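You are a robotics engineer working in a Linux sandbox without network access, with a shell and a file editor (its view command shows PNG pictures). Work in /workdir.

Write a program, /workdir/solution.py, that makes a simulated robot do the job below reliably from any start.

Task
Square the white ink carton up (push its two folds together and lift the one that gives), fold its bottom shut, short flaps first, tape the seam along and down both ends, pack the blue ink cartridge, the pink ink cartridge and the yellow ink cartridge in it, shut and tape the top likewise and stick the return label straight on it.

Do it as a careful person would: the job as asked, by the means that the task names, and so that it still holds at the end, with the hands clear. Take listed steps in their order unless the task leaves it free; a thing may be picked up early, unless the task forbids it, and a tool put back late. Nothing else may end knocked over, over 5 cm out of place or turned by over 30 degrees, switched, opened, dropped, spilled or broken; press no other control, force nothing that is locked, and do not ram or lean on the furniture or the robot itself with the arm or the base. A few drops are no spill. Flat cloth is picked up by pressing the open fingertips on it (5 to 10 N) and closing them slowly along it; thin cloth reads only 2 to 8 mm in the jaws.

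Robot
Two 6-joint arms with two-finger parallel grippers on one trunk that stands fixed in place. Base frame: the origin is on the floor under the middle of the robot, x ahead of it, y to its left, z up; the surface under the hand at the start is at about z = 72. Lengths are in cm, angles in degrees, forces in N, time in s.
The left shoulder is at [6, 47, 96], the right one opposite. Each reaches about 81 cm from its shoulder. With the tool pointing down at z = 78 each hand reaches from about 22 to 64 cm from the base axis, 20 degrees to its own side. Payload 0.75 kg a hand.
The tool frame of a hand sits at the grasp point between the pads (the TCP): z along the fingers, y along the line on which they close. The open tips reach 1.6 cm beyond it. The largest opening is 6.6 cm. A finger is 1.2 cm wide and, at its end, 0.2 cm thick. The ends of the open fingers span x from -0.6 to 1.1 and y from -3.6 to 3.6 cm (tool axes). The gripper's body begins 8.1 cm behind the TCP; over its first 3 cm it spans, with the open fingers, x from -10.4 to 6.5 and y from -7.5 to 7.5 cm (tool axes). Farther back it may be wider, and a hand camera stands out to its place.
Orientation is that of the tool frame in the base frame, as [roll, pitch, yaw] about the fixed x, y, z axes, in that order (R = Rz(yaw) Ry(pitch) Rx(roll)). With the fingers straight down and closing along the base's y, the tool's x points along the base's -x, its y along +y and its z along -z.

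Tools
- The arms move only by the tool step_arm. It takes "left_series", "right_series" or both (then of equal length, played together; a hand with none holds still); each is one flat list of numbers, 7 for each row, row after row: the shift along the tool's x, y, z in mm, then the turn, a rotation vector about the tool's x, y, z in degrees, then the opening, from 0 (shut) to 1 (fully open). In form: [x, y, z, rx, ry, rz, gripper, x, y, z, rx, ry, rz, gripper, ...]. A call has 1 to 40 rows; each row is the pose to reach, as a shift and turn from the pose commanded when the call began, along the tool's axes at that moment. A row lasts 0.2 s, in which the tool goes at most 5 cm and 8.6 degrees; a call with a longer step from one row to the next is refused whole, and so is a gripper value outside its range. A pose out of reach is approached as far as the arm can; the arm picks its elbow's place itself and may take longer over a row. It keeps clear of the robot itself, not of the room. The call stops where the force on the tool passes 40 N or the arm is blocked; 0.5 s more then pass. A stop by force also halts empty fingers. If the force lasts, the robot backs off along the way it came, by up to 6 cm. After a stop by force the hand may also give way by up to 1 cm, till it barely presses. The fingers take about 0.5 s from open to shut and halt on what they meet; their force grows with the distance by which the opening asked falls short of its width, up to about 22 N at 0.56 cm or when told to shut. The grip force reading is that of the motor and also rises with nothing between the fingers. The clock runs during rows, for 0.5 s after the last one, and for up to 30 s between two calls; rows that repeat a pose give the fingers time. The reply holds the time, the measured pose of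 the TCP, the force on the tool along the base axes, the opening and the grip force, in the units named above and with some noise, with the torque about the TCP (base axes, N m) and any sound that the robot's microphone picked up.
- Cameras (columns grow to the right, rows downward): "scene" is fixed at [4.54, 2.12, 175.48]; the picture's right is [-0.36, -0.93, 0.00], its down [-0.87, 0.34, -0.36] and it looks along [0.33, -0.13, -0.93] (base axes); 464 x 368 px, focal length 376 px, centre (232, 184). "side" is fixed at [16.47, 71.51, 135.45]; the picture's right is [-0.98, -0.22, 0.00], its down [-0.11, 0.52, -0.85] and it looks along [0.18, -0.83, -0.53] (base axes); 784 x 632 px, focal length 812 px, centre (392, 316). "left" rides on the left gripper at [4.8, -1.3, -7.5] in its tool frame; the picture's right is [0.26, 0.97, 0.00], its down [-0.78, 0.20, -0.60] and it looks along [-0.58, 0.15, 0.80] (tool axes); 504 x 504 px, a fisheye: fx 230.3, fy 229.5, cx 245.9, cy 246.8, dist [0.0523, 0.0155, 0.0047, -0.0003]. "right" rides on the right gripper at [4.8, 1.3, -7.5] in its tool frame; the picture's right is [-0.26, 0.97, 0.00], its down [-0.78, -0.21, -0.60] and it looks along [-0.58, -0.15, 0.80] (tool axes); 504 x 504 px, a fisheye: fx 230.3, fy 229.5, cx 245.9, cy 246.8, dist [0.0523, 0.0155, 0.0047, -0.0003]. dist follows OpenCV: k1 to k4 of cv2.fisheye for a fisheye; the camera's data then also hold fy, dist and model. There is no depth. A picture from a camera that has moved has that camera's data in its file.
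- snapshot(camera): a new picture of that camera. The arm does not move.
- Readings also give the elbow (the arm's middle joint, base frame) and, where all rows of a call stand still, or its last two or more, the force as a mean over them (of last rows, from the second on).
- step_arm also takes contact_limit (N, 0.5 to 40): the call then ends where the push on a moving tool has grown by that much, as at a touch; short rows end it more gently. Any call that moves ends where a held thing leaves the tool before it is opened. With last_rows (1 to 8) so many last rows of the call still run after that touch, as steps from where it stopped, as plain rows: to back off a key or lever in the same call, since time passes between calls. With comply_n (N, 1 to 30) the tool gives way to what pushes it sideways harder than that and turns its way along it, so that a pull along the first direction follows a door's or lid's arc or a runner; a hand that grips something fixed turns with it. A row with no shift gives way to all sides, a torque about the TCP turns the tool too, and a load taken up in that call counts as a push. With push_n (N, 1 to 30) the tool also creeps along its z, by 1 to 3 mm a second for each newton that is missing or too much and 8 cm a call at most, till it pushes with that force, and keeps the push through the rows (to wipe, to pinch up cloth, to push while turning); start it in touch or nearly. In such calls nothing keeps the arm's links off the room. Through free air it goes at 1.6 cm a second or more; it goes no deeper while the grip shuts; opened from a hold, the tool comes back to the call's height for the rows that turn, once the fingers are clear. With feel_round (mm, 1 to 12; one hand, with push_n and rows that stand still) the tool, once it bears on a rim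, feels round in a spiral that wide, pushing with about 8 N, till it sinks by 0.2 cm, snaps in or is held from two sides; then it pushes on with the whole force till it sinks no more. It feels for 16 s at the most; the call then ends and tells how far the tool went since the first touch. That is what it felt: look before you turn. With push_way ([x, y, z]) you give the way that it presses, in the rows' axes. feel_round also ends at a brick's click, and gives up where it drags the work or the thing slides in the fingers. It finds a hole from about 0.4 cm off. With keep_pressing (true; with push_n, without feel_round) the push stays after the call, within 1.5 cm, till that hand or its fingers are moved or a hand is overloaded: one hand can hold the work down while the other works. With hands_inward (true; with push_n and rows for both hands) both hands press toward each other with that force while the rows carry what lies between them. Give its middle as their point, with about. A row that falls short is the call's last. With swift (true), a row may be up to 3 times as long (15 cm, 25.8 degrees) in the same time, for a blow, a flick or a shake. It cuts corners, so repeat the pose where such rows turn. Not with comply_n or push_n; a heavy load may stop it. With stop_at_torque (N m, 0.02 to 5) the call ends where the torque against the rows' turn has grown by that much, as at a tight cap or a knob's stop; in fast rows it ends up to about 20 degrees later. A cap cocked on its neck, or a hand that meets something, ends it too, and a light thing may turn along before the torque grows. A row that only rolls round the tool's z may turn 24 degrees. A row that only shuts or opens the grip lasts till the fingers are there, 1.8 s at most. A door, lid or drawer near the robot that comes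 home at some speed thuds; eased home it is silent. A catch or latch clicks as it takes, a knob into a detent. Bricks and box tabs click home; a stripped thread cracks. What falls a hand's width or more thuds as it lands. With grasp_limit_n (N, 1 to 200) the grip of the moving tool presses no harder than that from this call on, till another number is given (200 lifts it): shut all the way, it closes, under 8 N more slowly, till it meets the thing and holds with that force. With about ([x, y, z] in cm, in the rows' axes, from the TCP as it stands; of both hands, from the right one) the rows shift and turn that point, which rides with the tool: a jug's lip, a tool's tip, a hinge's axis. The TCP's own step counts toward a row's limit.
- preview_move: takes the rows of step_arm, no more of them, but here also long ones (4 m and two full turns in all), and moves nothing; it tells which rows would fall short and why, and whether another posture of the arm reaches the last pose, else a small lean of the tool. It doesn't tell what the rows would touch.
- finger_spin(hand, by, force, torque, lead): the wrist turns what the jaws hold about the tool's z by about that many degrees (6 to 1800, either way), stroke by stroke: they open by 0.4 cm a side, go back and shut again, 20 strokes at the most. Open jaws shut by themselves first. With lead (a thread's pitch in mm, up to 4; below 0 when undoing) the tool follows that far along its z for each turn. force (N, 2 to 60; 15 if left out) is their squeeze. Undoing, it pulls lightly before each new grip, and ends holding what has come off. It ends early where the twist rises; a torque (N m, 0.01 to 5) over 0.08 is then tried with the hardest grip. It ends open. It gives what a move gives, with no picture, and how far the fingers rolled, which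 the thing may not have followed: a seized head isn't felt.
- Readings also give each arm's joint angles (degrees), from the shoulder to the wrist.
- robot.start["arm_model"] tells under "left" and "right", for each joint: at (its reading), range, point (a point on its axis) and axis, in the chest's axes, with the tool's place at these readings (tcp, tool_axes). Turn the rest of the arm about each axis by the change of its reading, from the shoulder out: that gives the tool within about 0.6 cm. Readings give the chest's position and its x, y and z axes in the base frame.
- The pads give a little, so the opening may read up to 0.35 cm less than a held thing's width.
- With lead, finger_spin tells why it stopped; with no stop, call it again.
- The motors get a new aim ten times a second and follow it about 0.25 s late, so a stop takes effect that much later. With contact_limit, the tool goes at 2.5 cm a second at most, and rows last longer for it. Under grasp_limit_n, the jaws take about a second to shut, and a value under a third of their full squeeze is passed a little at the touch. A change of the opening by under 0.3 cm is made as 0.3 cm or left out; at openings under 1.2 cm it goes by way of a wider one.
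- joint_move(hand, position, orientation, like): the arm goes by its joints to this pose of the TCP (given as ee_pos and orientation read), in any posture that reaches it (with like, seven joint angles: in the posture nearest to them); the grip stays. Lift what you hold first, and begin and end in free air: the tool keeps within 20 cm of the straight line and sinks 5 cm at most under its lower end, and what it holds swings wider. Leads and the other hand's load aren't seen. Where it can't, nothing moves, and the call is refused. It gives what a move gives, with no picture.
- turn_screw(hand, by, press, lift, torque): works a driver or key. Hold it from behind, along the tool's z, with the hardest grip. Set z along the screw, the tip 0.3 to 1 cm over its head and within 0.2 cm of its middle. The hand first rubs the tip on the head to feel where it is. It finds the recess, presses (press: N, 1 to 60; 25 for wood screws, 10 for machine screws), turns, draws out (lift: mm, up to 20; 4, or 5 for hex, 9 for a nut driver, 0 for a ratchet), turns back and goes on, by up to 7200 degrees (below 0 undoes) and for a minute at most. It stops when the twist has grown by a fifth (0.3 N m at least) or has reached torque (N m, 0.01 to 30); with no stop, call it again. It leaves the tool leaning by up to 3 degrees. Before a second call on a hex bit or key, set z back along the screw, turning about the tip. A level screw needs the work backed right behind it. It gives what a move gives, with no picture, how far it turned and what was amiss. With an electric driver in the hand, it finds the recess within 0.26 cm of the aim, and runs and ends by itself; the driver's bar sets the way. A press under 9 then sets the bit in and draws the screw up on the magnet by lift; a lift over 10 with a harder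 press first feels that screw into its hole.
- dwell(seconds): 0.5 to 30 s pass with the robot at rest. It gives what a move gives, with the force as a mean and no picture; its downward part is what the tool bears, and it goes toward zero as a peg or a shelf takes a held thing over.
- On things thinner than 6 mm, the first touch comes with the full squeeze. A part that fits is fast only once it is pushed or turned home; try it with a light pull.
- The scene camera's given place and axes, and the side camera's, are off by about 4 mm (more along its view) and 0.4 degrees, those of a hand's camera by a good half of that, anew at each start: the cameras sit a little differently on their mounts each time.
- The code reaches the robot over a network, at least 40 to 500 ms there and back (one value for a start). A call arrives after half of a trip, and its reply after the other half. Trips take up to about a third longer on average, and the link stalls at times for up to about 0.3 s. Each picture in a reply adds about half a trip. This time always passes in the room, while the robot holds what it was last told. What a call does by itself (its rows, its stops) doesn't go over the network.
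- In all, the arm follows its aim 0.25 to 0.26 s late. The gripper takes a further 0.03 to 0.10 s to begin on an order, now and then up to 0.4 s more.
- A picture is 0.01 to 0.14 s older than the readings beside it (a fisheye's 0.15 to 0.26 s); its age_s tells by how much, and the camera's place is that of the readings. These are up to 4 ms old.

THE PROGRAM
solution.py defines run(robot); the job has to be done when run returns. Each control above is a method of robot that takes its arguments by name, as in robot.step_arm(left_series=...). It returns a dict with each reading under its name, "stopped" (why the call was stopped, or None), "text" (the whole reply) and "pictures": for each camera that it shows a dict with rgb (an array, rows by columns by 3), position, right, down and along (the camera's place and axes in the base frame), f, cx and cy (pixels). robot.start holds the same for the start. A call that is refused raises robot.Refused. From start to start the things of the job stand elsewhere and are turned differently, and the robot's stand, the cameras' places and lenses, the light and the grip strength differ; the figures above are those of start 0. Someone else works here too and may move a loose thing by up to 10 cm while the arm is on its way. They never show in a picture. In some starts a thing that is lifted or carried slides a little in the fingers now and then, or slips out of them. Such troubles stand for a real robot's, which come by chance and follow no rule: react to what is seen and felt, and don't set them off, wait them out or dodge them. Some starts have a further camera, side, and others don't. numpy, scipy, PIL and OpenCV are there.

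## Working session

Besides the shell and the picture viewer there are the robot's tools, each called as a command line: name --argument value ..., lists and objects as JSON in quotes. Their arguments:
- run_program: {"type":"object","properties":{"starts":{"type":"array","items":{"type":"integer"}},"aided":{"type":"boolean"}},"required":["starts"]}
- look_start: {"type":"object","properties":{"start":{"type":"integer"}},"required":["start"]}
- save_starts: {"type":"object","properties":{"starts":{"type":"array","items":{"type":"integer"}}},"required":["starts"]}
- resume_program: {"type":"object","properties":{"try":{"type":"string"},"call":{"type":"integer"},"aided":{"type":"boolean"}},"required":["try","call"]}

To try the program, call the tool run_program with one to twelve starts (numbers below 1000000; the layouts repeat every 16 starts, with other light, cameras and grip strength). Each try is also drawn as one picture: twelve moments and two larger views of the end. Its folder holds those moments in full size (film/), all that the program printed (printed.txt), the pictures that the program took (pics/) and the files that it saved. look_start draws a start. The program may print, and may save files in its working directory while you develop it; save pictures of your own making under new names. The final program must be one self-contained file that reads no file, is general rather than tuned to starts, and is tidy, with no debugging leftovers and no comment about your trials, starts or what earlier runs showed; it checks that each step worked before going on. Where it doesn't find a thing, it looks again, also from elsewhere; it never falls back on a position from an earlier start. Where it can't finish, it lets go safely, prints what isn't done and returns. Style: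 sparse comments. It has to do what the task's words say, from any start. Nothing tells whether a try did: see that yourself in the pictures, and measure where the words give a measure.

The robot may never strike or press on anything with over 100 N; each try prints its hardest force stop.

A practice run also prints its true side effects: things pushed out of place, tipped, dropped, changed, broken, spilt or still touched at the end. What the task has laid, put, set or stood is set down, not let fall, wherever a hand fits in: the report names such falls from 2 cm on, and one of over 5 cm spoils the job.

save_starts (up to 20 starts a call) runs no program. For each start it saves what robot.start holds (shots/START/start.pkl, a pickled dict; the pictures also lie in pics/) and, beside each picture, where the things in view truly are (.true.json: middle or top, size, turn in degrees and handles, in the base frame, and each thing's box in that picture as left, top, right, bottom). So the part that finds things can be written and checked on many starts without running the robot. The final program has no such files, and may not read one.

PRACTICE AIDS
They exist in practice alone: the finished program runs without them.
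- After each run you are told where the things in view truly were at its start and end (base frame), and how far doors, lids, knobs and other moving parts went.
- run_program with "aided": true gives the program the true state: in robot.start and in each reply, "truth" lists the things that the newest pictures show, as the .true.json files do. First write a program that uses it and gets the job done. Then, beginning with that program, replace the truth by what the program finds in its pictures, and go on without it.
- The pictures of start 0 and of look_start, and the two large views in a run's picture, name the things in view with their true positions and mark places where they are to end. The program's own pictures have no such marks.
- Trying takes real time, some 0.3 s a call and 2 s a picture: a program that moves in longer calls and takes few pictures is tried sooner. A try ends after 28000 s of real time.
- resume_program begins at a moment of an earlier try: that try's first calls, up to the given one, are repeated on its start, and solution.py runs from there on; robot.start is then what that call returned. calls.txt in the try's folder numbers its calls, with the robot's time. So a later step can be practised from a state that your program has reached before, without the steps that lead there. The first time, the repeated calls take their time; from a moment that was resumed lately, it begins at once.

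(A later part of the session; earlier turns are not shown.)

```bash
cd /workdir; sed -n 1,420p dev/job.py
```

```text
def on_flap(hinge, angle, radius, off=0.35, along=0.):
    return apply(hinge, rot(Y, -angle) @ [off, along, radius])


def both(function):
    return {hand: function(hand) for hand in HANDS}


def series(stages):
    return both(lambda hand: [stage[hand] for stage in stages])


def lagging(rig, hands, limit):
    return any(np.linalg.norm(rig.arms[hand].lag) > limit for hand in hands)


def clear_way(rig, flat):
    """Frames through which the flat carton can slide to where the hands can open it."""
    rim, finger = apply(inverse(flat.frame), box_points(flat.box(), 2)), box_points(span([-5, -32, 3], [-0.5, -26, 5]), 2)
    lack = lambda frame, points, room: max(0, room - min(clearance(apply(frame, points), box) for box in rig.boxes('carton')))
    frames = lambda x, y, yaw, first: [flat.frame, shifted(flat.frame, first * Y), placed(x, y, TABLE, yaw)]

    def dislike(x, y, yaw, first):
        A, B, C = frames(x, y, yaw, first)
        crowded = 3 * max(lack(blend(B, C, s), rim, 1.5) for s in np.linspace(0.15, 1, 6)) + lack(C, rim, 2.5) + lack(C, finger, 1)
        return crowded + (3 * abs(x - CLEAR[0]) + abs(y - CLEAR[1]) / 2 + abs(yaw - CLEAR[2]) / 3 + abs(first) / 2) / 4

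    return frames(*min(itertools.product((48, 48.5, 49, 49.5), range(0, 11), range(-9, 7, 3), (0, 2, -2)), key=lambda place: dislike(*place)))


def draw(rig, flat, way):
    """Slides the flat carton with a hand pressing on either end."""

    def path(hand, y, height):
        def pressing(*orientation):
            tool = lambda frame, z: frame @ tip_pose([-1, y, height + z], toward(*orientation))
            return {hand: [tool(way[0], 9), *[tool(frame, 0) for frame in way], tool(way[-1], 9)]}

        return pressing(*choose(rig, itertools.product(range(0, 360, 20), (5, 14), (0, 180)), pressing, rig.room('carton'), 0.5)[0])[hand]

    paths = {'left': path('left', 8, 0.8), 'right': path('right', -22.5, 1.1)}
    to = lambda *numbers: both(lambda hand: [paths[hand][k] for k in numbers])
    approach(rig, flat, 0.5, **paths)
    rig.go(**to(1), speed=1.2, hold=0)
    rig.go(**to(1), push=both(lambda hand: -5 * Z), hold=1)
    rig.go(**to(2, 3), speed=0.8, turn=2, hold=2)
    trace(rig, 'drawn')
    rig.go(**to(3), push=both(lambda hand: 0 * Z), hold=0)
    rig.go(**to(4), hold=0)
    rig.things['carton'] = Flat(*way[-1][:2, 3], heading(way[-1][:3, 0]))


def squeeze(rig, flat):
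    """Pins the lower layer by its flap's jutting edge, pushes the right fold toward the left one and lifts it with a finger's pad."""
    level, shove, inward = (0.72, 0.5, 0.95)[rig.count['squeezes'] % 3], 0.7, flat.frame[:3, 1]

    def lifter(lean, roll):
        places = [(2, 1.3, 12, 20), (2, 1.3, 2, 20), (2, 1.3, 0, 20), (2, -0.1, 0, 20), (10, -0.2, 0, 22), (24, -0.3, 0, 25), (45, -0.3, -0.4, 28),
                  (70, 0, -0.9, 28), (95, 0, -1.2, 28), (40, 3, 8, 25)]
        return {'right': [flat.frame @ tip_pose(flat.rise(skew) + [shove - 3.5, -11.1 - out, up - 0.65], rot(Y, -lean) @ toward(90, tilt, roll),
                                                TIP - 3.3 * sin(roll) * Y) for skew, out, up, tilt in places]}

    def pin(*orientation):
        places = [(-1, 10), (-1, 2.5), (-1, level), (shove, level), (shove + 0.4, 0.45), (-1, 10)]
        return {'left': [flat.frame @ tip_pose([x - LENGTH, -0.5, z], toward(*orientation)) for x, z in places]}

    option, cost = choose(rig, itertools.product((0, 10, 20), (90, -90)), lifter, rig.room('carton'), 1, dislike=lambda lean, roll: lean / 50)
    right = lifter(*option)['right']
    boxes = [*rig.room('carton'), span([shove - LENGTH, -12, 0], [LENGTH, 13, 16], flat.frame), *hand_boxes(right[3]), *hand_boxes(right[8])]
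    option, more = choose(rig, itertools.product(range(-20, 11, 5), (44, 45, 46, 47), (90, -90)), pin, boxes, spared=3, margin=1,
                          dislike=lambda azimuth, tilt, roll: abs(azimuth) / 50)
    left = pin(*option)['left']
    if max(cost, more) > 1.6 and max(np.divide(gap(flat.frame, (way := clear_way(rig, flat))[-1]), [1, 4])) > 1:
        return draw(rig, flat, way)
    rig.swing(left=left, right=right, grip={'left': 0, 'right': 1})
    confirm(rig, flat)
    rig.count['squeezes'] += 1
    rig.go(left=left[1], right=right[1], speed=1.5)
    rig.learn(*HANDS)
    rig.go(left=left[2:4], speed=0.5, hold=0)
    rig.go(left=left[4], speed=0.1, push={'left': -10 * Z}, hold=1)
    trace(rig, 'pinned', 'side scene left')
    rig.go(right=[right[2], blend(right[2], right[3], 0.7)], speed=0.5, hold=1)
    rig.press(rig.right, rig.right.at, inward, 1.5, 6)
    right = [shifted(T, np.clip(inward @ (rig.right.at - right[3])[:3, 3], -0.5, 1.2) * inward) for T in right]
    trace(rig, 'touch')
    rig.go(right=right[4:6], speed=0.5, hold=0)
    trace(rig, 'a24', 'side scene')
    rig.go(right=right[6:9], push={'right': inward}, speed=0.8, hold=8)
    trace(rig, 'a95', 'side scene')
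    rig.go(right=[right[7], right[6], right[9]], push={'right': 0 * Z}, speed=1.2, hold=0)
    rig.go(left=left[5], push={'left': 0 * Z}, speed=1.5, hold=0)
    rig.things['carton'] = flat.at([*flat.numbers[:3], 38])


def stand(rig, flat):
    """Tips the half open carton over its far end by its upper flap, lifts it and stands it on that end."""
    depth, edge = 3, flat.frame @ pose(LENGTH * X)
    pinch = flat.rise() * [0, 0.5, 1] + [depth - 2 * LENGTH, 0, -0.15]
    tipped = lambda pitch: apply(edge, rot(Y, pitch) @ pinch)

    def stages(slant, dip, roll, turn):
        tool = lambda p, pitch, frame=edge: tip_pose(p, frame[:3, :3] @ rot(Y, pitch) @ toward(slant, 90, roll))
        end = placed(SPOT[0], -6, TABLE + 2 * LENGTH - depth, turn)
        outside, down = tipped(0) - (depth + 0.5) * edge[:3, 0], apply(end, [5.3, 0, 0.3])
        return {'right': [tool(outside + 9 * Z, dip), tool(outside + 0.5 * Z, dip), tool(tipped(0), dip), tool(tipped(0.6 * dip), dip), tool(tipped(dip + 2), dip),
                          tool(tipped(dip) * [1, 1, 0] - 2 * X + (down[2] + 1) * Z, dip + 12),
                          tool((tipped(dip) + down) / 2 * [1, 1, 0] - X + (down[2] + 5) * Z, 62, blend(edge, end, 0.5)),
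                          tool(down + 4 * Z, 90, end), tool(down, 90, end), tool(down + 6 * Z, 90, end)]}

    option, _ = choose(rig, itertools.product(range(0, 36, 5), (18, 22, 26, 30), (90, -90), range(-20, 21, 10)), stages, rig.room('carton'), 0.9,
                       dislike=lambda slant, dip, roll, turn: (slant / 40)**4 + dip / 50 + abs(turn) / 50)
    path = stages(*option)['right']
    approach(rig, flat, 0.9, right=path)
    rig.go(right=path[1:3], speed=1, hold=1)
    trace(rig, 'astride', 'side scene')
    rig.go(right=path[3], speed=0.6, grip={'right': 0.3}, ease=True, hold=0)
    rig.go(right=path[4], speed=0.6, grip={'right': 0}, ease=True)
    trace(rig, 'pinched', 'side scene')
    rig.go(right=path[5:8], speed=1.5, turn=4)
    rig.learn('right')
    trace(rig, 'hang', 'side scene')
    rig.go(right=path[8], speed=0.5, hold=1)
    trace(rig, 'down')
    rig.jaws(right=0.4)
    rig.go(right=path[9], hold=0)
    rig.things['carton'] = Carton('down', SPOT[0], -6, 90 + option[3], 45)


def half_corner(diagonal, skew):
    return (skew if diagonal > 0 else 180 - skew) / 2


def corner_opening(diagonal, skew, reach=3.3):
    return reach * sin(half_corner(diagonal, skew)) / 3.3


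def corner_grips(frame, diagonal, skew, depth, tilt, slant=0, roll=0, back=0., reach=3.3):
    """Both hands with their open jaws astride opposite upright edges, so far below the frame; the tips bear within reach of them."""
    half = half_corner(diagonal, skew)
    edge = placed(*HALF[0] * X + diagonal * HALF[1] * rot(Z, skew) @ X - depth * Z, diagonal * half)
    point = [CARD / 2 / sin(half) - reach * cos(half) * cos(slant), reach * sin(half)**2 / cos(half) * sin(slant), 0]
    grip = edge @ tip_pose(point + (back + 0.55 * cos(tilt)) * rot(Z, slant) @ X, toward(180 + slant, tilt, roll))
    return both(lambda hand: frame @ FACING[hand] @ grip)


def diagonal_heading(diagonal, skew=90):
    return heading(HALF[0] * X + diagonal * HALF[1] * rot(Z, skew) @ X)


def overbend(rig, carton):
    """Pushes two upright edges toward each other, past square, so that the walls spring back to square. A sharp edge jams if taken deep."""
    diagonal = 1 if carton.skew < 100 else -1
    reach = lambda skew: np.interp(half_corner(diagonal, skew), [27, 47, 62], [1.4, 1.9, 3.3])
    angle = 55 if diagonal < 0 else 138 + 4 * (carton.skew > 70)
    skews = [*np.linspace(carton.skew, angle, 5), (angle + 90) / 2, 90 - 4 * diagonal]
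    line = placed(*carton.frame[:3, 3], carton.yaw + diagonal_heading(diagonal, carton.skew))
    end = placed(*SPOT + [-1, 1], line[2, 3], np.clip(heading(line[:3, 0]) % 360, 68, 116))

    def stages(tilt, slant):
        def grips(skew, part, back=0):
            frame = blend(line, end, min(1, part / 4)) @ pose(R=rot(Z, -diagonal_heading(diagonal, skew)))
            return corner_grips(frame, diagonal, skew, 4.5, tilt, slant, back=back, reach=reach(skew))

        return series([grips(carton.skew, 0, 6), *map(grips, skews, range(7)), grips(skews[-1], 7, 5)])

    option, cost = choose(rig, itertools.product((45, 55, 65, 75), range(-30, 31, 10)), stages, rig.room('carton'), 0.8,
                          dislike=lambda tilt, slant: abs(slant) / 20 + (tilt < 50))
    if cost > 6:
        return carry(rig, carton, [*SPOT, 95 - diagonal_heading(diagonal, carton.skew)])
    path = stages(*option)
    opening = lambda skew, more=0.: both(lambda hand: min(1, corner_opening(diagonal, skew, reach(skew)) + more))
    approach(rig, carton, opening(carton.skew, 0.4)['left'], **path)
    rig.go(**both(lambda hand: path[hand][1]), speed=1, hold=1)
    rig.learn(*HANDS)
    rig.jaws(**opening(carton.skew, 0.03), wait=1)
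    trace(rig, 'astride')
    for k, skew in enumerate(skews[1:], 2):
        went = rig.go(**both(lambda hand: path[hand][k]), grip=opening(skew), ease=True, speed=0.6, turn=3, hold=18 * (k == 5))
        trace(rig, 'skew%d' % skew, '')
        if not went or lagging(rig, HANDS, 3.5):
            break
    rig.jaws(left=1, right=1, wait=1)
    rig.go(**both(lambda hand: path[hand][-1]), hold=0)
    rig.things['carton'] = carton.at([*end[:2, 3], heading(end[:3, 0]) - diagonal_heading(diagonal), 90])


def squared(carton):
    return 78 < carton.skew < 103


def square_up(rig):
    carton = find(rig, rig.things['carton'], Flat(*SPOT, 0, 35))
    if isinstance(carton, Carton):
        return squared(carton) or overbend(rig, carton)
    return stand(rig, carton) if carton.skew > 24 else squeeze(rig, carton)


def flip(rig, carton):
    """Turns the carton over about a diagonal, clamped between both hands."""
    depth, line = 4.75, carton.yaw + diagonal_heading(-1, carton.skew)
    start = carton.frame @ pose(-depth * Z)

    def frames(x, y, sense, way):
        turned = lambda part, z: pose([x, y, z], rot(rot(Z, way) @ X, 180 * sense * part) @ rot(Z, way - line) @ start[:3, :3])
        return [turned(0, start[2, 3]), *[turned(part, np.interp(part, [0, 0.6, 1], [90.5, 91.5, 80])) for part in np.linspace(0, 1, 9)], turned(1, 77.3)]

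    def stages(tilt, *place):
        tilts = [tilt, *(90 + (tilt - 90) * np.cos(np.linspace(0, math.pi, 9))), 180 - tilt]
        grips = lambda frame, tilt, back=0: corner_grips(frame, -1, carton.skew, 0, tilt, roll=180, back=back)
        way = frames(*place)
        return series([grips(start, tilt, 6), grips(start, tilt), *map(grips, way, tilts), grips(way[-1], tilts[-1], 4)])

    option, _ = choose(rig, itertools.product((55, 62, 70), (40, 43), (-7, -4, -1), (1, -1), (80, 90, 100)), stages, rig.room('carton'), 0.7,
                       dislike=lambda tilt, x, y, sense, way: (70 - tilt) / 30 + abs(y + 4) / 20 + (100 - way) / 100)
    path = stages(*option)
    part = lambda first, last: both(lambda hand: path[hand][first:last])
    clamp = lambda way, force: {'left': -force * rot(Z, way) @ X, 'right': force * rot(Z, way) @ X}
    approach(rig, carton, 0.7, **path)
    rig.go(**part(1, 2), speed=1, hold=0)
    rig.go(**part(1, 2), push=clamp(line, 10), hold=1)
    rig.go(**part(2, 3), push=clamp(option[-1], 11), speed=1.2, turn=3, hold=1)
    trace(rig, 'clamped')
    rig.go(**part(3, 4), speed=1, hold=1)
    trace(rig, 'up', 'side scene')
    rig.go(**part(4, 12), speed=1.5, turn=5, hold=1)
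    trace(rig, 'over', 'side scene')
    rig.go(**part(12, 13), speed=0.6, hold=1)
    trace(rig, 'down')
    rig.go(**part(12, 13), push=clamp(0, 0), hold=1)
    rig.go(**part(13, 14), speed=1.5, hold=0)
    end = frames(*option[1:])[-1]
    rig.things['carton'] = Carton('up', *end[:2, 3], heading(end[:3, 0]), 180 - carton.skew)


def turn_over(rig):
    carton = find(rig, rig.things['carton'])
    unturned = Carton('down', *carton.numbers[:4], 90, 90, 90, 90)
    if carton.way == 'up' and taped(unturned, carton.view):
        carton = find(rig, unturned)
    return carton.way == 'up' or flip(rig, carton)


def astray(carton, place=WORKING, slack=1.):
    return np.linalg.norm(carton.middle - place[:2]) > 2 * slack or abs(carton.yaw - place[2]) > 6 * slack


def carry(rig, carton, place):
    """Lifts the open carton by a long flap and sets it down at a place; sliding would skew it."""

    def plan(hand):
        def stages(side, along, lean, roll, turn):
            pinch = inverse(carton.frame) @ carton.hinge(HANDS[side], 'long') @ tip_pose([0, along, FLAP - 3], toward(90, lean, roll))
            tool = lambda s, z: placed(*carton.middle + s * (place[:2] - carton.middle), carton.frame[2, 3] + z, carton.yaw + s * turn) @ pinch
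            return {hand: [tool(0, 6), tool(0, 0), *[tool(s, 2) for s in np.linspace(0, 1, 6)], tool(1, 0), tool(1, 5)]}

        turns = wrap(place[2] - carton.yaw, 180) * np.array([1, 0.5])
        option, cost = choose(rig, itertools.product((0, 1), (0, -3, 3), range(-24, 25, 8), (0, 180), [*turns, turns[0] - 180 * np.sign(turns[0])]), stages,
                              rig.room('carton'), 0.7, dislike=lambda side, along, lean, roll, turn: abs(along) / 10 + abs(lean) / 80 + 2 * (turn == turns[1] != 0))
        return cost, hand, stages(*option)[hand], option[-1]

    _, hand, path, turn = min(map(plan, HANDS))
    approach(rig, carton, 0.7, **{hand: path})
    rig.go(**{hand: path[1]}, speed=1.2, hold=1)
    rig.jaws(**{hand: 0})
    rig.go(**{hand: path[2:-2]}, speed=1.2, turn=4, hold=1)
    trace(rig, 'carried', '')
    rig.go(**{hand: path[-2]}, speed=0.5, hold=1)
    rig.jaws(**{hand: 0.4})
    rig.go(**{hand: path[-1]}, hold=0)
    rig.things['carton'] = carton.at([*place[:2], carton.yaw + turn])


def steer(rig, carton, place=WORKING):
    """Turns and slides the carton toward a place by its edges."""
    turn = place[2] - carton.yaw

    def stages(diagonal, part, tilt, slant):
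        end = carton.at([*place[:2], carton.yaw + part * turn]).frame
        grips = lambda frame, back=0: corner_grips(frame, diagonal, carton.skew, 2.5, tilt, slant, back=back)
        return series([grips(carton.frame, 4), *[grips(blend(carton.frame, end, s)) for s in np.linspace(0, 1, 4)], grips(end, 4)])

    tilts = (60, 70) if min(carton.bent.values()) < -20 else (40, 50, 60)
    option, _ = choose(rig, itertools.product((1, -1), np.linspace(0, 1, 21), tilts, (0, -20, 20)), stages, rig.room('carton'), 0.7,
                       dislike=lambda diagonal, part, tilt, slant: abs(turn) * (1 - part) / 5 + abs(slant) / 80)
    path = stages(*option)
    approach(rig, carton, corner_opening(option[0], carton.skew), **path)
    rig.go(**both(lambda hand: path[hand][1]), speed=1, hold=1)
    rig.go(**both(lambda hand: path[hand][2:-1]), speed=1.2, turn=3, hold=1)
    trace(rig, 'steered', '')
    rig.go(**both(lambda hand: path[hand][-1]), grip=both(lambda hand: 1), hold=1)
    rig.things['carton'] = carton.at([*place[:2], carton.yaw + option[1] * turn])


def fingertip(rig, hand, points, boxes, allowed, spared=2.4):
    """Poses that lead shut fingertips along some points."""
    shifts = np.array([pose(point) for point in points])

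    def along(*orientation):
        return {hand: shifts @ tip_pose([0, 0, 0], toward(*orientation))}

    option, _ = choose(rig, [o for o in ORIENTATIONS if allowed(toward(*o)[:, 2])], along, boxes, spared=spared,
                       dislike=lambda azimuth, tilt, roll: tilt / 200)
    return list(along(*option)[hand])


def splay(rig, carton, kind):
    """Bends a pair of flaps outward to make room for the hand."""
    angle = {'long': 75, 'short': 90}[kind]

    def path(hand):
        points = [on_flap(carton.hinge(hand, kind), a, 6, -0.4) for a in np.linspace(35, -angle, 5)]
        boxes = [*rig.room('carton'), carton.beyond(hand, kind), carton.box(flaps=False), *carton.flaps(OTHER[kind])]
        return fingertip(rig, hand, [points[0] + 5 * Z, *points, points[-1] + 4 * Z, points[-1] + 10 * Z], boxes, lambda z: z[2] < -0.85)

    paths = both(path)
    approach(rig, carton, 0, **paths)
    rig.go(**both(lambda hand: paths[hand][1:-2]), speed=1.2)
    rig.wait(6)
    rig.go(**both(lambda hand: paths[hand][-2:]), speed=1.5)
    carton.bend(**{kind: -0.5 * angle})
    trace(rig, 'splayed')


def pinch(rig, carton, kind, hands):
    """Holds the empty carton by upright flaps, lest it slide; held at both ends it is square."""

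    def path(hand):
        def stages(along, lean, roll):
            return {hand: [carton.hinge(hand, kind) @ tip_pose([0, along, FLAP + z], toward(90, lean, roll)) for z in (2.5, -3)]}

        option, _ = choose(rig, itertools.product((0, -2, 2), range(-32, 33, 8), (0, 180)), stages,
                           [*rig.room('carton'), *carton.flaps(OTHER[kind]), carton.beyond(hand, kind)], 0.8,
                           dislike=lambda along, lean, roll: abs(along) / 10 + abs(lean) / 80)
        return stages(*option)[hand]

    paths = {hand: path(hand) for hand in hands}
    approach(rig, carton, 0.8, **paths)
    rig.go(**{hand: paths[hand][1] for hand in hands}, speed=1.2, hold=1)
    rig.jaws(**{hand: 0 for hand in hands})
    trace(rig, 'pinched')


def let_go(rig, hand):
    rig.jaws(**{hand: 0.5}, wait=2)
    rig.go(**{hand: shifted(rig.arms[hand].goal, 5 * Z)}, hold=0)


def fold(rig, carton, kind, hands, angle, give=0 * Z):
    """Pushes flaps over with the fingertips, which stay on them. Where the carton gives way, the other hand follows it."""
    follower = {hand: shifted(rig.arms[hand].goal, give) for hand in HANDS if hand not in hands}

    def path(hand):
        hinge, start = carton.hinge(hand, kind), min(0, carton.bent[hand, kind])
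        along = (3.2 if hand == 'left' else -3.2) * (len(hands) - 1)
        arc = zip(np.linspace(start - 10, angle, 6), np.linspace(6, 5 + 0.6 * (kind == 'long'), 6), (0, 0.4, 0.8, 1, 1, 1))
        points = [on_flap(hinge, a, r, along=along) + part * give for a, r, part in ((start - 30, 11, 0), (start - 25, 8, 0), *arc)]
        boxes = [*rig.room('carton'), *([carton.box(flaps=False)] if kind == 'long' else carton.walls() + carton.flaps('long'))]
        boxes += hand_boxes(follower[OTHER[hand]]) if follower else [carton.beyond(hand, kind)]
        return fingertip(rig, hand, points, boxes, lambda z: z @ hinge[:3, 0] < (0.47 if start < -20 else 0.2) * z[2])

    paths = {hand: path(hand) for hand in hands}
    rig.swing(**paths, grip={hand: 0 for hand in hands})
    rig.learn(*hands)
    if len(hands) > 1:
        confirm(rig, carton)
    rig.go(**{hand: paths[hand][1:5] for hand in hands}, speed=1.2, hold=0)
    trace(rig, 'half', '')
    rig.go(**{hand: paths[hand][5:] for hand in hands}, **(follower if give.any() else {}), speed=1.2)
    trace(rig, 'folded', 'side scene')
    carton.bent.update({(hand, kind): 50 for hand in hands})
    if kind == 'long' and lagging(rig, hands, 3.5):
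        carton.bend(short=55, long=15)
        raise Again('a long flap is caught on a short one')


def withdraw(rig, carton, kind, hands):
    """Lets folded flaps come up gently."""
    path = lambda hand: [tip_pose(on_flap(carton.hinge(hand, kind), a, r), rig.arms[hand].goal[:3, :3]) for a, r in ((60, 6), (35, 7.5), (20, 11))]
    rig.go(**{hand: path(hand) for hand in hands}, push={hand: 0 * Z for hand in hands}, speed=1.5, hold=0)


def crease(rig, carton, hand):
    """Pinches a folded short flap against its wall, so that it stays down; gives the hand's way out, and to the wall's outside."""
    hinge = carton.hinge(hand, 'short')

    def stages(azimuth, tilt, along):
        places = ((1.7, 9, 10), (1.7, -2.7, 0), (0.5, -2.7, 0), (2.2, -0.6, 0), (2.2, 2.5, 0), (1.5, 9.5, 10), (-1.3, 2.5, 0), (-1.3, -2, 0))
        return {hand: [hinge @ tip_pose([-inside, along, z], toward(azimuth, tilt + more)) for inside, z, more in places]}

    options = itertools.product([side + turn for side in (90, -90) for turn in (-20, -10, 0, 10, 20)], (0, 8, 16), (-2, -1, 0, 1, 2))
    option, _ = choose(rig, options, stages, [*rig.room('carton'), *carton.flaps('long'), *hand_boxes(rig.arms[OTHER[hand]].goal)], 1,
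                       dislike=lambda azimuth, tilt, along: abs(abs(azimuth) - 90) / 100 + abs(along) / 20)
    above, astride, shut, loose, free, clear, *behind = stages(*option)[hand]
    withdraw(rig, carton, 'short', [hand])
    rig.swing(**{hand: [above, astride, shut]}, grip={hand: 1})
    rig.learn(hand)
    rig.go(**{hand: astride}, speed=1.2, push={hand: -4 * Z}, hold=1)
    trace(rig, 'astride', '')
    if lagging(rig, [hand], 1.9):
        raise Again('a finger has met the rim')
    rig.go(**{hand: shut}, speed=0.3, grip={hand: 0.26}, ease=True)
    trace(rig, 'creased', 'side scene')
    rig.wait(5)
    rig.go(**{hand: loose}, speed=0.5, grip={hand: 1}, ease=True, push={hand: 0 * Z}, hold=1)
    carton.bent[hand, 'short'] = 95
    return [free, clear], [free, *behind]


def shut_short(rig, carton):
    """Folds and creases the bottom's short flaps in turn, while the other hand backs the carton."""
    upright = [hand for hand in HANDS if carton.bent[hand, 'short'] < 20]
    pinch(rig, carton, 'short' if upright else 'long', upright or ['right'])
    if 'left' in upright:
        let_go(rig, 'left')
    fold(rig, carton, 'short', ['left'], 102)
    away, behind = crease(rig, carton, 'left')
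    rig.go(left=behind[0], hold=0)
```

```bash
cd /workdir; sed -n 420,840p dev/job.py
```

```text
    rig.go(left=behind[0], hold=0)
    rig.go(left=behind[1], grip={'left': 0}, hold=1)
    rig.go(left=behind[2], speed=1.2, hold=0)
    trace(rig, 'backed', 'scene')
    let_go(rig, 'right')
    fold(rig, carton, 'short', ['right'], 102)
    rig.go(right=crease(rig, carton, 'right')[0], left=[behind[1], away[1]], hold=0)
    trace(rig, 'sprung')


def shut(rig, carton):
    """Folds the long flaps. The cartridges bar creasing the top's right short flap, so it is held down till a long one traps it.
    The empty carton sways on the flaps that it stands on."""
    pinched = carton.way == 'down' and carton.bent['right', 'long'] < 20
    give = -2 * pinched * carton.hinge('right', 'long')[:3, 0]
    if carton.way == 'up':
        fold(rig, carton, 'short', HANDS, 104)
        rig.go(left=crease(rig, carton, 'left')[0], hold=0)
        rig.save('creased')
    if pinched:
        pinch(rig, carton, 'long', ['right'])
    fold(rig, carton, 'long', ['left'], 92)
    rig.go(left=rig.left.goal, push={'left': -15 * Z}, hold=1)
    trace(rig, 'pressed')
    if pinched:
        rig.jaws(right=0.5, wait=2)
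    rig.go(right=shifted(rig.right.goal, (99 - rig.right.tip[2]).clip(0, 10) * Z), hold=0)
    fold(rig, carton, 'long', ['right'], 95, give)
    rig.wait(6)
    rig.things['carton'] = carton = carton.at(carton.middle + give[:2])
    withdraw(rig, carton, 'long', HANDS)
    carton.bend(short=88, long=52)
    trace(rig, 'shut', 'side scene')


def close(rig):
    carton = find(rig, rig.things['carton'])
    short, long = ([carton.bent[hand, kind] for hand in HANDS] for kind in KINDS)
    if min(short + long) > 35:
        return True
    if carton.way == 'down' and max(short + long) < 20 and not squared(carton):
        return overbend(rig, carton)
    if astray(carton, FOLDING, 1.3 if max(long) < 20 else 2.5):
        return (carry if carton.way == 'down' and max(long) < 20 else steer)(rig, carton, FOLDING)
    rig.things['carton'] = carton = carton.at([*carton.numbers[:3], 90])
    return shut(rig, carton) if min(short) > 80 or max(long) > 35 or carton.way == 'up' else shut_short(rig, carton)


def release(rig, opening):
    arm = rig.right
    rig.slipped.discard(rig.held)
    rig.held, arm.load, arm.cargo, arm.point = None, 0, NOTHING, TIP
    rig.jaws(right=opening, options={'grasp_limit_n': 200})


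def check_hold(rig):
    if abs(rig.right.opening - rig.width) > 0.9:
        lost = rig.held
        release(rig, 0.8)
        rig.slipped.add(lost)
        raise Again(f'the {lost} is not in the hand')


def grasp(rig, thing, width, force, way_back):
    rig.jaws(right=0, options={'grasp_limit_n': force})
    rig.held, rig.width, rig.way_back = thing.name, width, way_back
    check_hold(rig)


def put_back(rig):
    """Lays what the right hand holds where it belongs."""
    rig.swing(right=rig.way_back)
    check_hold(rig)
    rig.go(right=rig.way_back[1:-1], speed=1)
    check_hold(rig)
    release(rig, 0.8)
    rig.go(right=rig.way_back[-1], speed=2, hold=1)


def pack(rig, carton, cartridge, edge):
    """Sets a cartridge across the carton, beside what is there up to an edge."""
    arm, (half, _, height) = rig.right, cartridge.half
    slot, width = edge + 1 + half, 2 * half - 0.1
    place = carton.frame @ pose([slot, 0, (0.35 if abs(slot) + half < 3.7 else 0.8) + height - RIM['up']])

    def stages(side, tilt, lean, shift, turned):
        grip = tip_pose([0, shift, 0.6], toward(side, tilt))
        pick, put = cartridge.frame @ pose(R=rot(Y, lean)) @ grip, place @ pose(R=rot(Z, turned)) @ pose(sin(side) * tilt / 20 * Y) @ grip
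        return {'right': [shifted(pick, 9 * Z), pick, shifted(put, 17 * Z), put]}

    options = itertools.product((90, -90), range(-28, 29, 7), (0, -8, 8, -16, 16) if half < 2 else (0,), (0, -1.5, 1.5), (0, 180))
    opening = min(1, width / 6.6 + 0.35)
    option, _ = choose(rig, options, stages, rig.room('carton', cartridge.name, *packed(rig)) + carton.cover(), opening - 0.15, spared=0, margin=2,
                       dislike=lambda side, tilt, lean, shift, turned: (tilt / 40)**2 + abs(lean) / 16 + abs(shift) / 5)
    over, pick, above, put = path = stages(*option)['right']
    approach(rig, cartridge, opening, 'right', right=path)
    rig.go(right=pick, speed=1.2)
    grasp(rig, cartridge, width, 14, [over, pick, over])
    arm.cargo = apply(inverse(pick), box_points(cartridge.box(), 3))
    trace(rig, 'gripped')
    rig.go(right=over, speed=1.5)
    check_hold(rig)
    approach(rig, carton, 0, right=[above, put])
    rig.go(right=shifted(put, 7 * Z), speed=2)
    rig.learn('right')
    check_hold(rig)
    rig.go(right=put, speed=1)
    trace(rig, 'put', 'scene side')
    if arm.lag[2] < -1.2:
        raise Again('the cartridge does not go down')
    rig.things[rig.held] = cartridge.at([*place[:2, 3], carton.yaw])
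    release(rig, width / 6.6 + 0.12)
    rig.go(right=above, speed=2)


def packed(rig):
    inside = lambda thing: (np.abs(apply(inverse(rig.things['carton'].frame), thing.frame[:3, 3])[:2]) < HALF).all()
    return [name for name in CARTRIDGES if inside(rig.things[name])]


def fill(rig):
    carton = find(rig, rig.things['carton'])
    left_out = [rig.things[name] for name in CARTRIDGES if name not in packed(rig)]
    upright = [kind for kind in ('long', 'short') if max(carton.bent[hand, kind] for hand in HANDS) > -20]
    if not left_out:
        return all([rig.things.pop(name) for name in CARTRIDGES])
    if astray(carton, PACKING, 1 if len(upright) == 2 else 2.5):
        return steer(rig, carton, PACKING)
    if upright:
        return splay(rig, carton, upright[0])
    cartridge = min(left_out, key=lambda thing: (thing.half[0], thing.numbers[0]))
    edge = sum(2 * rig.things[name].half[0] + 1 for name in packed(rig)) - 8.5
    return pack(rig, carton, cartridge if cartridge.view is carton.view else find(rig, cartridge), edge)


GUN_GRIP = pose([-19, 3.3, -0.9], np.diag([1., -1, -1]))
GUN_BODY = span([-16.3, -1.2, -2.9], [1.2, 11.3, 2.9])


def gun_path(rig, gun):
    """From lying to hanging: the head stays down while the handle, rising, tips in the jaws."""

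    def stages(yaw, back):
        grip = gun.frame @ GUN_GRIP @ pose(R=rot(Z, yaw))
        rise = lambda angle: shifted(grip, 19 * sin(angle) * Z + (19 - back) * (1 - cos(angle)) * gun.frame[:3, 0])
        inward = unit((SHOULDER['right'] - grip[:3, 3]) * [1, 1, 0])
        return {'right': [grip @ pose(-10 * Z), *map(rise, (0, 23, 46)), shifted(rise(46), 9 * Z + back / 3 * inward)]}

    option, _ = choose(rig, itertools.product(range(-10, 11, 2), (0, 10, 20)), stages, rig.room('gun'), 0.7,
                       dislike=lambda yaw, back: abs(yaw) / 10 + back / 100)
    return stages(*option)['right']


def take_gun(rig, gun):
    arm, path = rig.right, gun_path(rig, gun)
    approach(rig, gun, 0.8, 'right', right=path)
    rig.go(right=path[1], speed=1.2)
    grasp(rig, gun, 2.2, 16, gun_path(rig, rig.home)[::-1])
    rig.things['gun'] = rig.home
    arm.load, arm.load_at = 2.5, TIP
    rig.go(right=path[2:4], speed=1.2, hold=1)
    rig.jaws(right=0, wait=1, options={'grasp_limit_n': 200})
    arm.load, arm.load_at = 5, np.array([5, -1.5, 4])
    rig.go(right=path[4], speed=1.2)
    check_hold(rig)


def topple(rig, gun):
    """Tips a gun that has fallen onto its roll back onto its side; the finger rises, lest the gun slide."""
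    hub, way = apply(gun.frame, [-10.5, 6, 0]), -gun.frame[:3, 2]
    points = [hub + far * way + up * Z for far, up in ((-7, 11), (-4.8, 1), (-3.3, 1), (2.5, 6), (1, 13))]
    path = fingertip(rig, 'right', points, rig.room('gun'), lambda z: z[2] < -0.7 and z @ way > 0.45)
    approach(rig, gun, 0, right=path)
    rig.go(right=path[1:], speed=1)


class Seam:
    """Leads the gun's roller: x along the seam from the right end, z above the shut flaps."""

    def __init__(self, rig, frame):
        self.rig, self.frame, self.fit, self.torn = rig, frame, HANGING_GUN, False
        self.look()

    def look(self):
        arm = self.rig.right
        check_hold(self.rig)
        self.hold, self.fit = see_held_gun(self.rig, self.fit)
        arm.point, arm.load_at, arm.cargo = self.hold[:3, 3], apply(self.hold, [-12, 5, 0]), apply(self.hold, box_points(GUN_BODY, 3))
        self.at, goal = (apply(inverse(self.frame) @ tool, arm.point) for tool in (arm.at, arm.goal))
        self.lag = goal - self.at

    def pose(self, place, lean):
        return self.frame @ pose(place, rot(Y, lean) @ np.column_stack([-Z, -X, Y])) @ inverse(self.hold)

    def fly(self, way, speed):
        self.rig.go(right=[self.pose(self.lag.clip(-2, 2) + [x, 0, z], lean) for x, z, lean in way], push={'right': 0 * Z}, speed=speed, hold=2)
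        self.look()
        seam_report(self, way[-1], 0 * Z)

    def hover(self, x, z, lean, via=()):
        """Goes through the air, with a look after the places on the way."""
        for way in [via][:len(via)] + 3 * [[(x, z, lean)]]:
            self.fly(way, 0.8)
            if np.linalg.norm((self.at - [x, 0, z]) * [1, 1, 0.7]) < 0.5:
                break

    def leave(self, lean):
        """Draws the gun off, up and back along the seam."""
        x, _, z = self.at
        out = x + 2 * np.sign(x) * (z < 0)
        self.fly([(out, z + 1.5, lean), (out, 6, lean), *[(x, 7, 1.2 * x + 10) for x in (4, -6, -14) if x < out - 4]], 1.5)

    def roll(self, x, z, lean, way, force, wait=0):
        """Goes one step, pressing one way, with the gun as it now sits in the jaws; tells whether tape was heard to run."""
        goal = np.where(way, self.at, [x, self.at[1] - np.clip(self.at[1], -0.8, 0.8), z])
        self.rig.press(self.rig.right, self.pose(goal, lean), self.frame[:3, :3] @ way, force, wait)
        self.look()
        seam_report(self, (x, z, lean), force * way)
        return self.rig.heard('rip') > 0

    def lay(self, places, way, least, round_edge=False, sag=0.):
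        """Lands at the first place and rolls through the others; where no tape is heard to run, it goes back and presses harder.
        Round an edge the tape has to run as the roller lands, if it was not drawn out before."""
        places, heard = np.array(places), 0
        for force in np.linspace(least, 5.5, 4):
            round_edge &= not self.rig.heard('rip')
            for step, k in enumerate(range(heard + 1, len(places))):
                if self.roll(*places[k] + sag * Y * (force == least and not step), way, force, wait=0 if step else 16):
                    heard = k
                self.torn |= self.rig.heard('snap') > 0 and way[0] <= 0 and self.at[2] > -4.5
                if np.abs(places[k] - places[heard])[:2].max() > 3.2 or round_edge and not heard:
                    break
            else:
                return
            off = -way[[0, 2, 1]]
            self.hover(*places[heard] + 0.7 * off, via=[np.r_[self.at[::2], places[k, 2]] + 1.2 * off])
        self.leave(places[heard, 2])
        raise Again('the tape does not run')


def tape(rig, carton, gun):
    """The left hand holds the flaps down, first astride the seam and then beside it, while the right one runs the gun."""
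    top, end = shifted(carton.frame, 0.52 * Z), HALF[0] + CARD / 2 + ROLLER
    astride = lambda z: top @ tip_pose([5, 0, z], toward(180, 40))
    beside = lambda z: top @ tip_pose([4, -5.6, z], toward(123, 40, -90))
    along = [(x, ROLLER, np.interp(x, [-7, 10], [5, 28])) for x in (-10.2, -9.2, -6.8, -4, -1.2, 1.6, 4.4, 7.2, 10)]
    near, far = [(-end, z, -28) for z in (-5.7, -4.2, -3, -1.2)], [(end, z, 61) for z in (-1, -1.6, -4.2, -6.2)]
    approach(rig, carton, 1, left=[astride(9), astride(0)])
    rig.go(left=astride(0.2), speed=1, hold=1)
    rig.go(left=astride(0.2), push={'left': -14 * Z}, hold=1)
    trace(rig, 'held', 'side scene')
    take_gun(rig, gun)
    rig.save('gun')
    seam = Seam(rig, top @ pose(-0.45 * Y))
    rig.swing(right=[seam.pose([x, 0, z], lean) for x, z, lean in ((-end - 2.5, 5, -15), near[0], along[4], far[-1])], speed=2.5)
    rig.learn('right')
    rig.heard('snap')
    seam.look()
    seam.hover(-end - 0.7, *near[0][1:])
    seam.lay(near, X, 2.8)
    seam.frame = top @ pose(np.clip(seam.at[0] + end, -0.8, 0.8) * X)
    trace(rig, 'leg', 'side scene')
    seam.hover(along[0][0], 2.1, 5, via=[(-end - 0.7, -1, -28), (-end - 0.4, 2.2, -15)])
    seam.lay(along[:4], -Z, 4, round_edge=True)
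    carton.bend(short=90, long=90)
    rig.go(left=astride(4), push={'left': 0 * Z}, hold=0)
    rig.go(left=[beside(3), beside(0.2)], grip={'left': 0}, ease=True, speed=1.5, hold=1)
    rig.go(left=beside(0.2), push={'left': -14 * Z}, hold=1)
    rig.save('beside')
    seam.lay(along[3:], -Z, 4)
    seam.hover(end + 0.7, -0.7, 61, via=[(10.4, 2.2, 34), (end + 0.7, 1.2, 61)])
    seam.lay(far, -X, 3.3, round_edge=True, sag=0.9)
    trace(rig, 'leg', 'side scene')
    for lean in (50, 42, 34, 26):
        seam.roll(*seam.at[::2], lean, -X, 2.8)
        if rig.heard('snap'):
            break
    rig.count['strips', carton.way] += not seam.torn
    seam.leave(42)
    rig.go(left=beside(9), push={'left': 0 * Z}, hold=1)
    trace(rig, 'taped', 'side scene')
    put_back(rig)


def bare(carton, view, length, ys):
    """How much of a stretch of the shut carton's seam shows no tape."""
    places = apply(carton.frame, np.dstack(np.meshgrid(np.arange(-length, length + 1), ys, 0.52)))
    return view.camera.sample(places, view.pale).mean()


def taped(carton, view):
    return bare(carton, view, 10, [-0.8, 0.8]) < 0.3


def seal(rig):
    carton = find(rig, rig.things['carton'])
    print('  bare', bare(carton, carton.view, 10, [-0.8, 0.8]))  #D
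    done, gun = rig.count['strips', carton.way] and taped(carton, carton.view), rig.things['gun']
    if done and 'gun' not in rig.slipped:
        return True
    gun = gun if gun.view is carton.view else find(rig, gun)
    if gun.tumbled:
        return topple(rig, gun)
    if done:
        take_gun(rig, gun)
        return put_back(rig)
    return steer(rig, carton) if astray(carton) else tape(rig, carton, gun)


HANGING = 10.3


def stick(rig, carton, label):
    """Peels the label off by its free end, lands the other end first and lays it down from there."""
    place = carton.frame @ placed(0, -2.8, 0.52, 180)

    def picking(roll, dip):
        pinch = label.frame @ tip_pose([1.1 - LABEL[0], 0, 0], toward(0, 90 - dip, roll))
        raised = shifted(pinch, label.frame[:3, :3] @ [-3, 0, 9])
        return {'left': [shifted(pinch, -4 * label.frame[:3, 0]), pinch, pinch @ pose(-2 * Z), raised, shifted(raised, 7 * Z),
                         laying(roll, 38, 7), laying(roll, 7)]}

    def laying(roll, angle, above=0.):
        return place @ tip_pose([LABEL[0] - HANGING * cos(angle), 0, HANGING * sin(angle) + above], toward(0, 65, roll))

    (roll, dip), _ = choose(rig, itertools.product((90, -90), (15, 20, 25, 30, 35)), picking, rig.room('label', 'carton'), 0.4,
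                            dislike=lambda roll, dip: abs(dip - 22) / 50)
    path = picking(roll, dip)['left']
    approach(rig, label, 0.45, left=path)
    rig.go(left=path[1], speed=1, hold=1)
    rig.jaws(left=0)
    trace(rig, 'pinched', 'side scene')
    rig.go(left=path[2:5], speed=1, hold=0)
    rig.go(left=path[5], speed=2, hold=0)
    rig.go(left=laying(roll, 38, 2), speed=1)
    rig.learn('left')
    trace(rig, 'over', 'side scene')
    rig.go(left=[laying(roll, 38, -0.6), *[laying(roll, angle) for angle in (28, 20, 12)]], speed=0.5, hold=1)
    trace(rig, 'laid', 'side scene')

    def pressing(tilt, turn):
        return {'right': [place @ tip_pose([x, 0, z], toward(180, tilt, turn)) for x, z in ((5, 6), (5, 0), (-5, 0))]}

    option, _ = choose(rig, itertools.product((10, 20, 30, 40), (0, 180)), pressing, rig.room('carton'), 0.6)
    over = lambda x, z: place @ tip_pose([x, 0, z], toward(180, *option))

    def dab(x):
        rig.go(right=[over(x, 1.2), over(x, 0)], push={'right': 0 * Z}, speed=0.8, hold=0)
        rig.go(right=over(x, 0), push={'right': -6 * Z}, hold=1)

    rig.swing(right=pressing(*option)['right'], grip={'right': 0.65})
    rig.learn('right')
    for x in (5, 3.5, 2, 0.5):
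        dab(x)
        if x > 1:
            rig.go(right=over(x, 1.2), push={'right': 0 * Z}, hold=0)
    rig.go(left=laying(roll, 7), speed=0.6, hold=0)
    rig.jaws(left=0.25)
    rig.go(left=shifted(laying(roll, 7), place[:3, :3] @ [-3, 0, 0.8]), speed=0.5, hold=0)
    rig.go(left=shifted(laying(roll, 7), place[:3, :3] @ [-10, 0, 7]), speed=1.5, hold=0)
    trace(rig, 'let go', 'side scene')
    for x in (0.5, -1, -2.4, -3.8, -5.1):
        if x < 0:
            dab(x)
        rig.go(right=over(x, 1.2), push={'right': 0 * Z}, hold=0)
    rig.go(right=over(-5, 9), hold=0)
    trace(rig, 'labelled', 'side scene')


def label_it(rig):
    carton, label = find(rig, rig.things['carton']), rig.things['label']
    print('  bare', bare(carton, carton.view, 4, [-1, 0]))  #D
    if bare(carton, carton.view, 4, [-1, 0]) > 0.7 and label.view is not carton.view:
        return True
    return steer(rig, carton) if astray(carton, slack=2) else stick(rig, carton, label if label.view is carton.view else find(rig, label))


def recover(rig):
    """Puts back what is in the hand, eases off and rises."""
    if rig.held:
        rise = np.clip(100 - apply(rig.right.at, rig.right.point)[2], 0, 14)
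        rig.go(right=rig.right.aim, push={'right': 0 * Z}, hold=0)
        rig.go(right=shifted(rig.right.goal, rise * Z), speed=1.5)
        put_back(rig)
    rig.go(**both(lambda hand: rig.arms[hand].aim), push=both(lambda hand: 0 * Z), grip=both(lambda hand: max(rig.arms[hand].grip, 0.3)))
    rig.go(**both(lambda hand: shifted(rig.arms[hand].goal, np.clip(100 - rig.arms[hand].tip[2], 0, 6) * Z)), hold=0)


def persist(rig, step, rounds):
    """Each round of a step begins with a look, and either finds the step done or takes it further."""
    for _ in range(rounds):
        try:
            if step(rig):
                return
        except Again as why:
            print(f'Again: {why}.')
            try:
                recover(rig)
            except Again:
                with contextlib.suppress(Again):
                    recover(rig)
        rig.save('round')
    raise Failed('it does not work out')


STEPS = [('find the things', survey, 1), ('square the carton up', square_up, 14), ('fold its bottom shut', close, 9), ('tape its bottom', seal, 9),
         ('turn it over', turn_over, 5), ('pack the cartridges', fill, 16), ('fold its top shut', close, 7), ('tape its top', seal, 9),
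         ('stick the label on', label_it, 6)]


def run(robot):
    rig, left_to_do = Rig(robot), list(STEPS)
    try:
        while left_to_do:
            persist(rig, *left_to_do[0][1:])
            left_to_do.pop(0)
    except (Failed, robot.Refused) as why:
        print(f'Stopped, since {why}. Not done: ' + '; '.join(name for name, _, _ in left_to_do) + '.')
        with contextlib.suppress(Again, robot.Refused):
            recover(rig)
            rig.swing(**PARKED)
```

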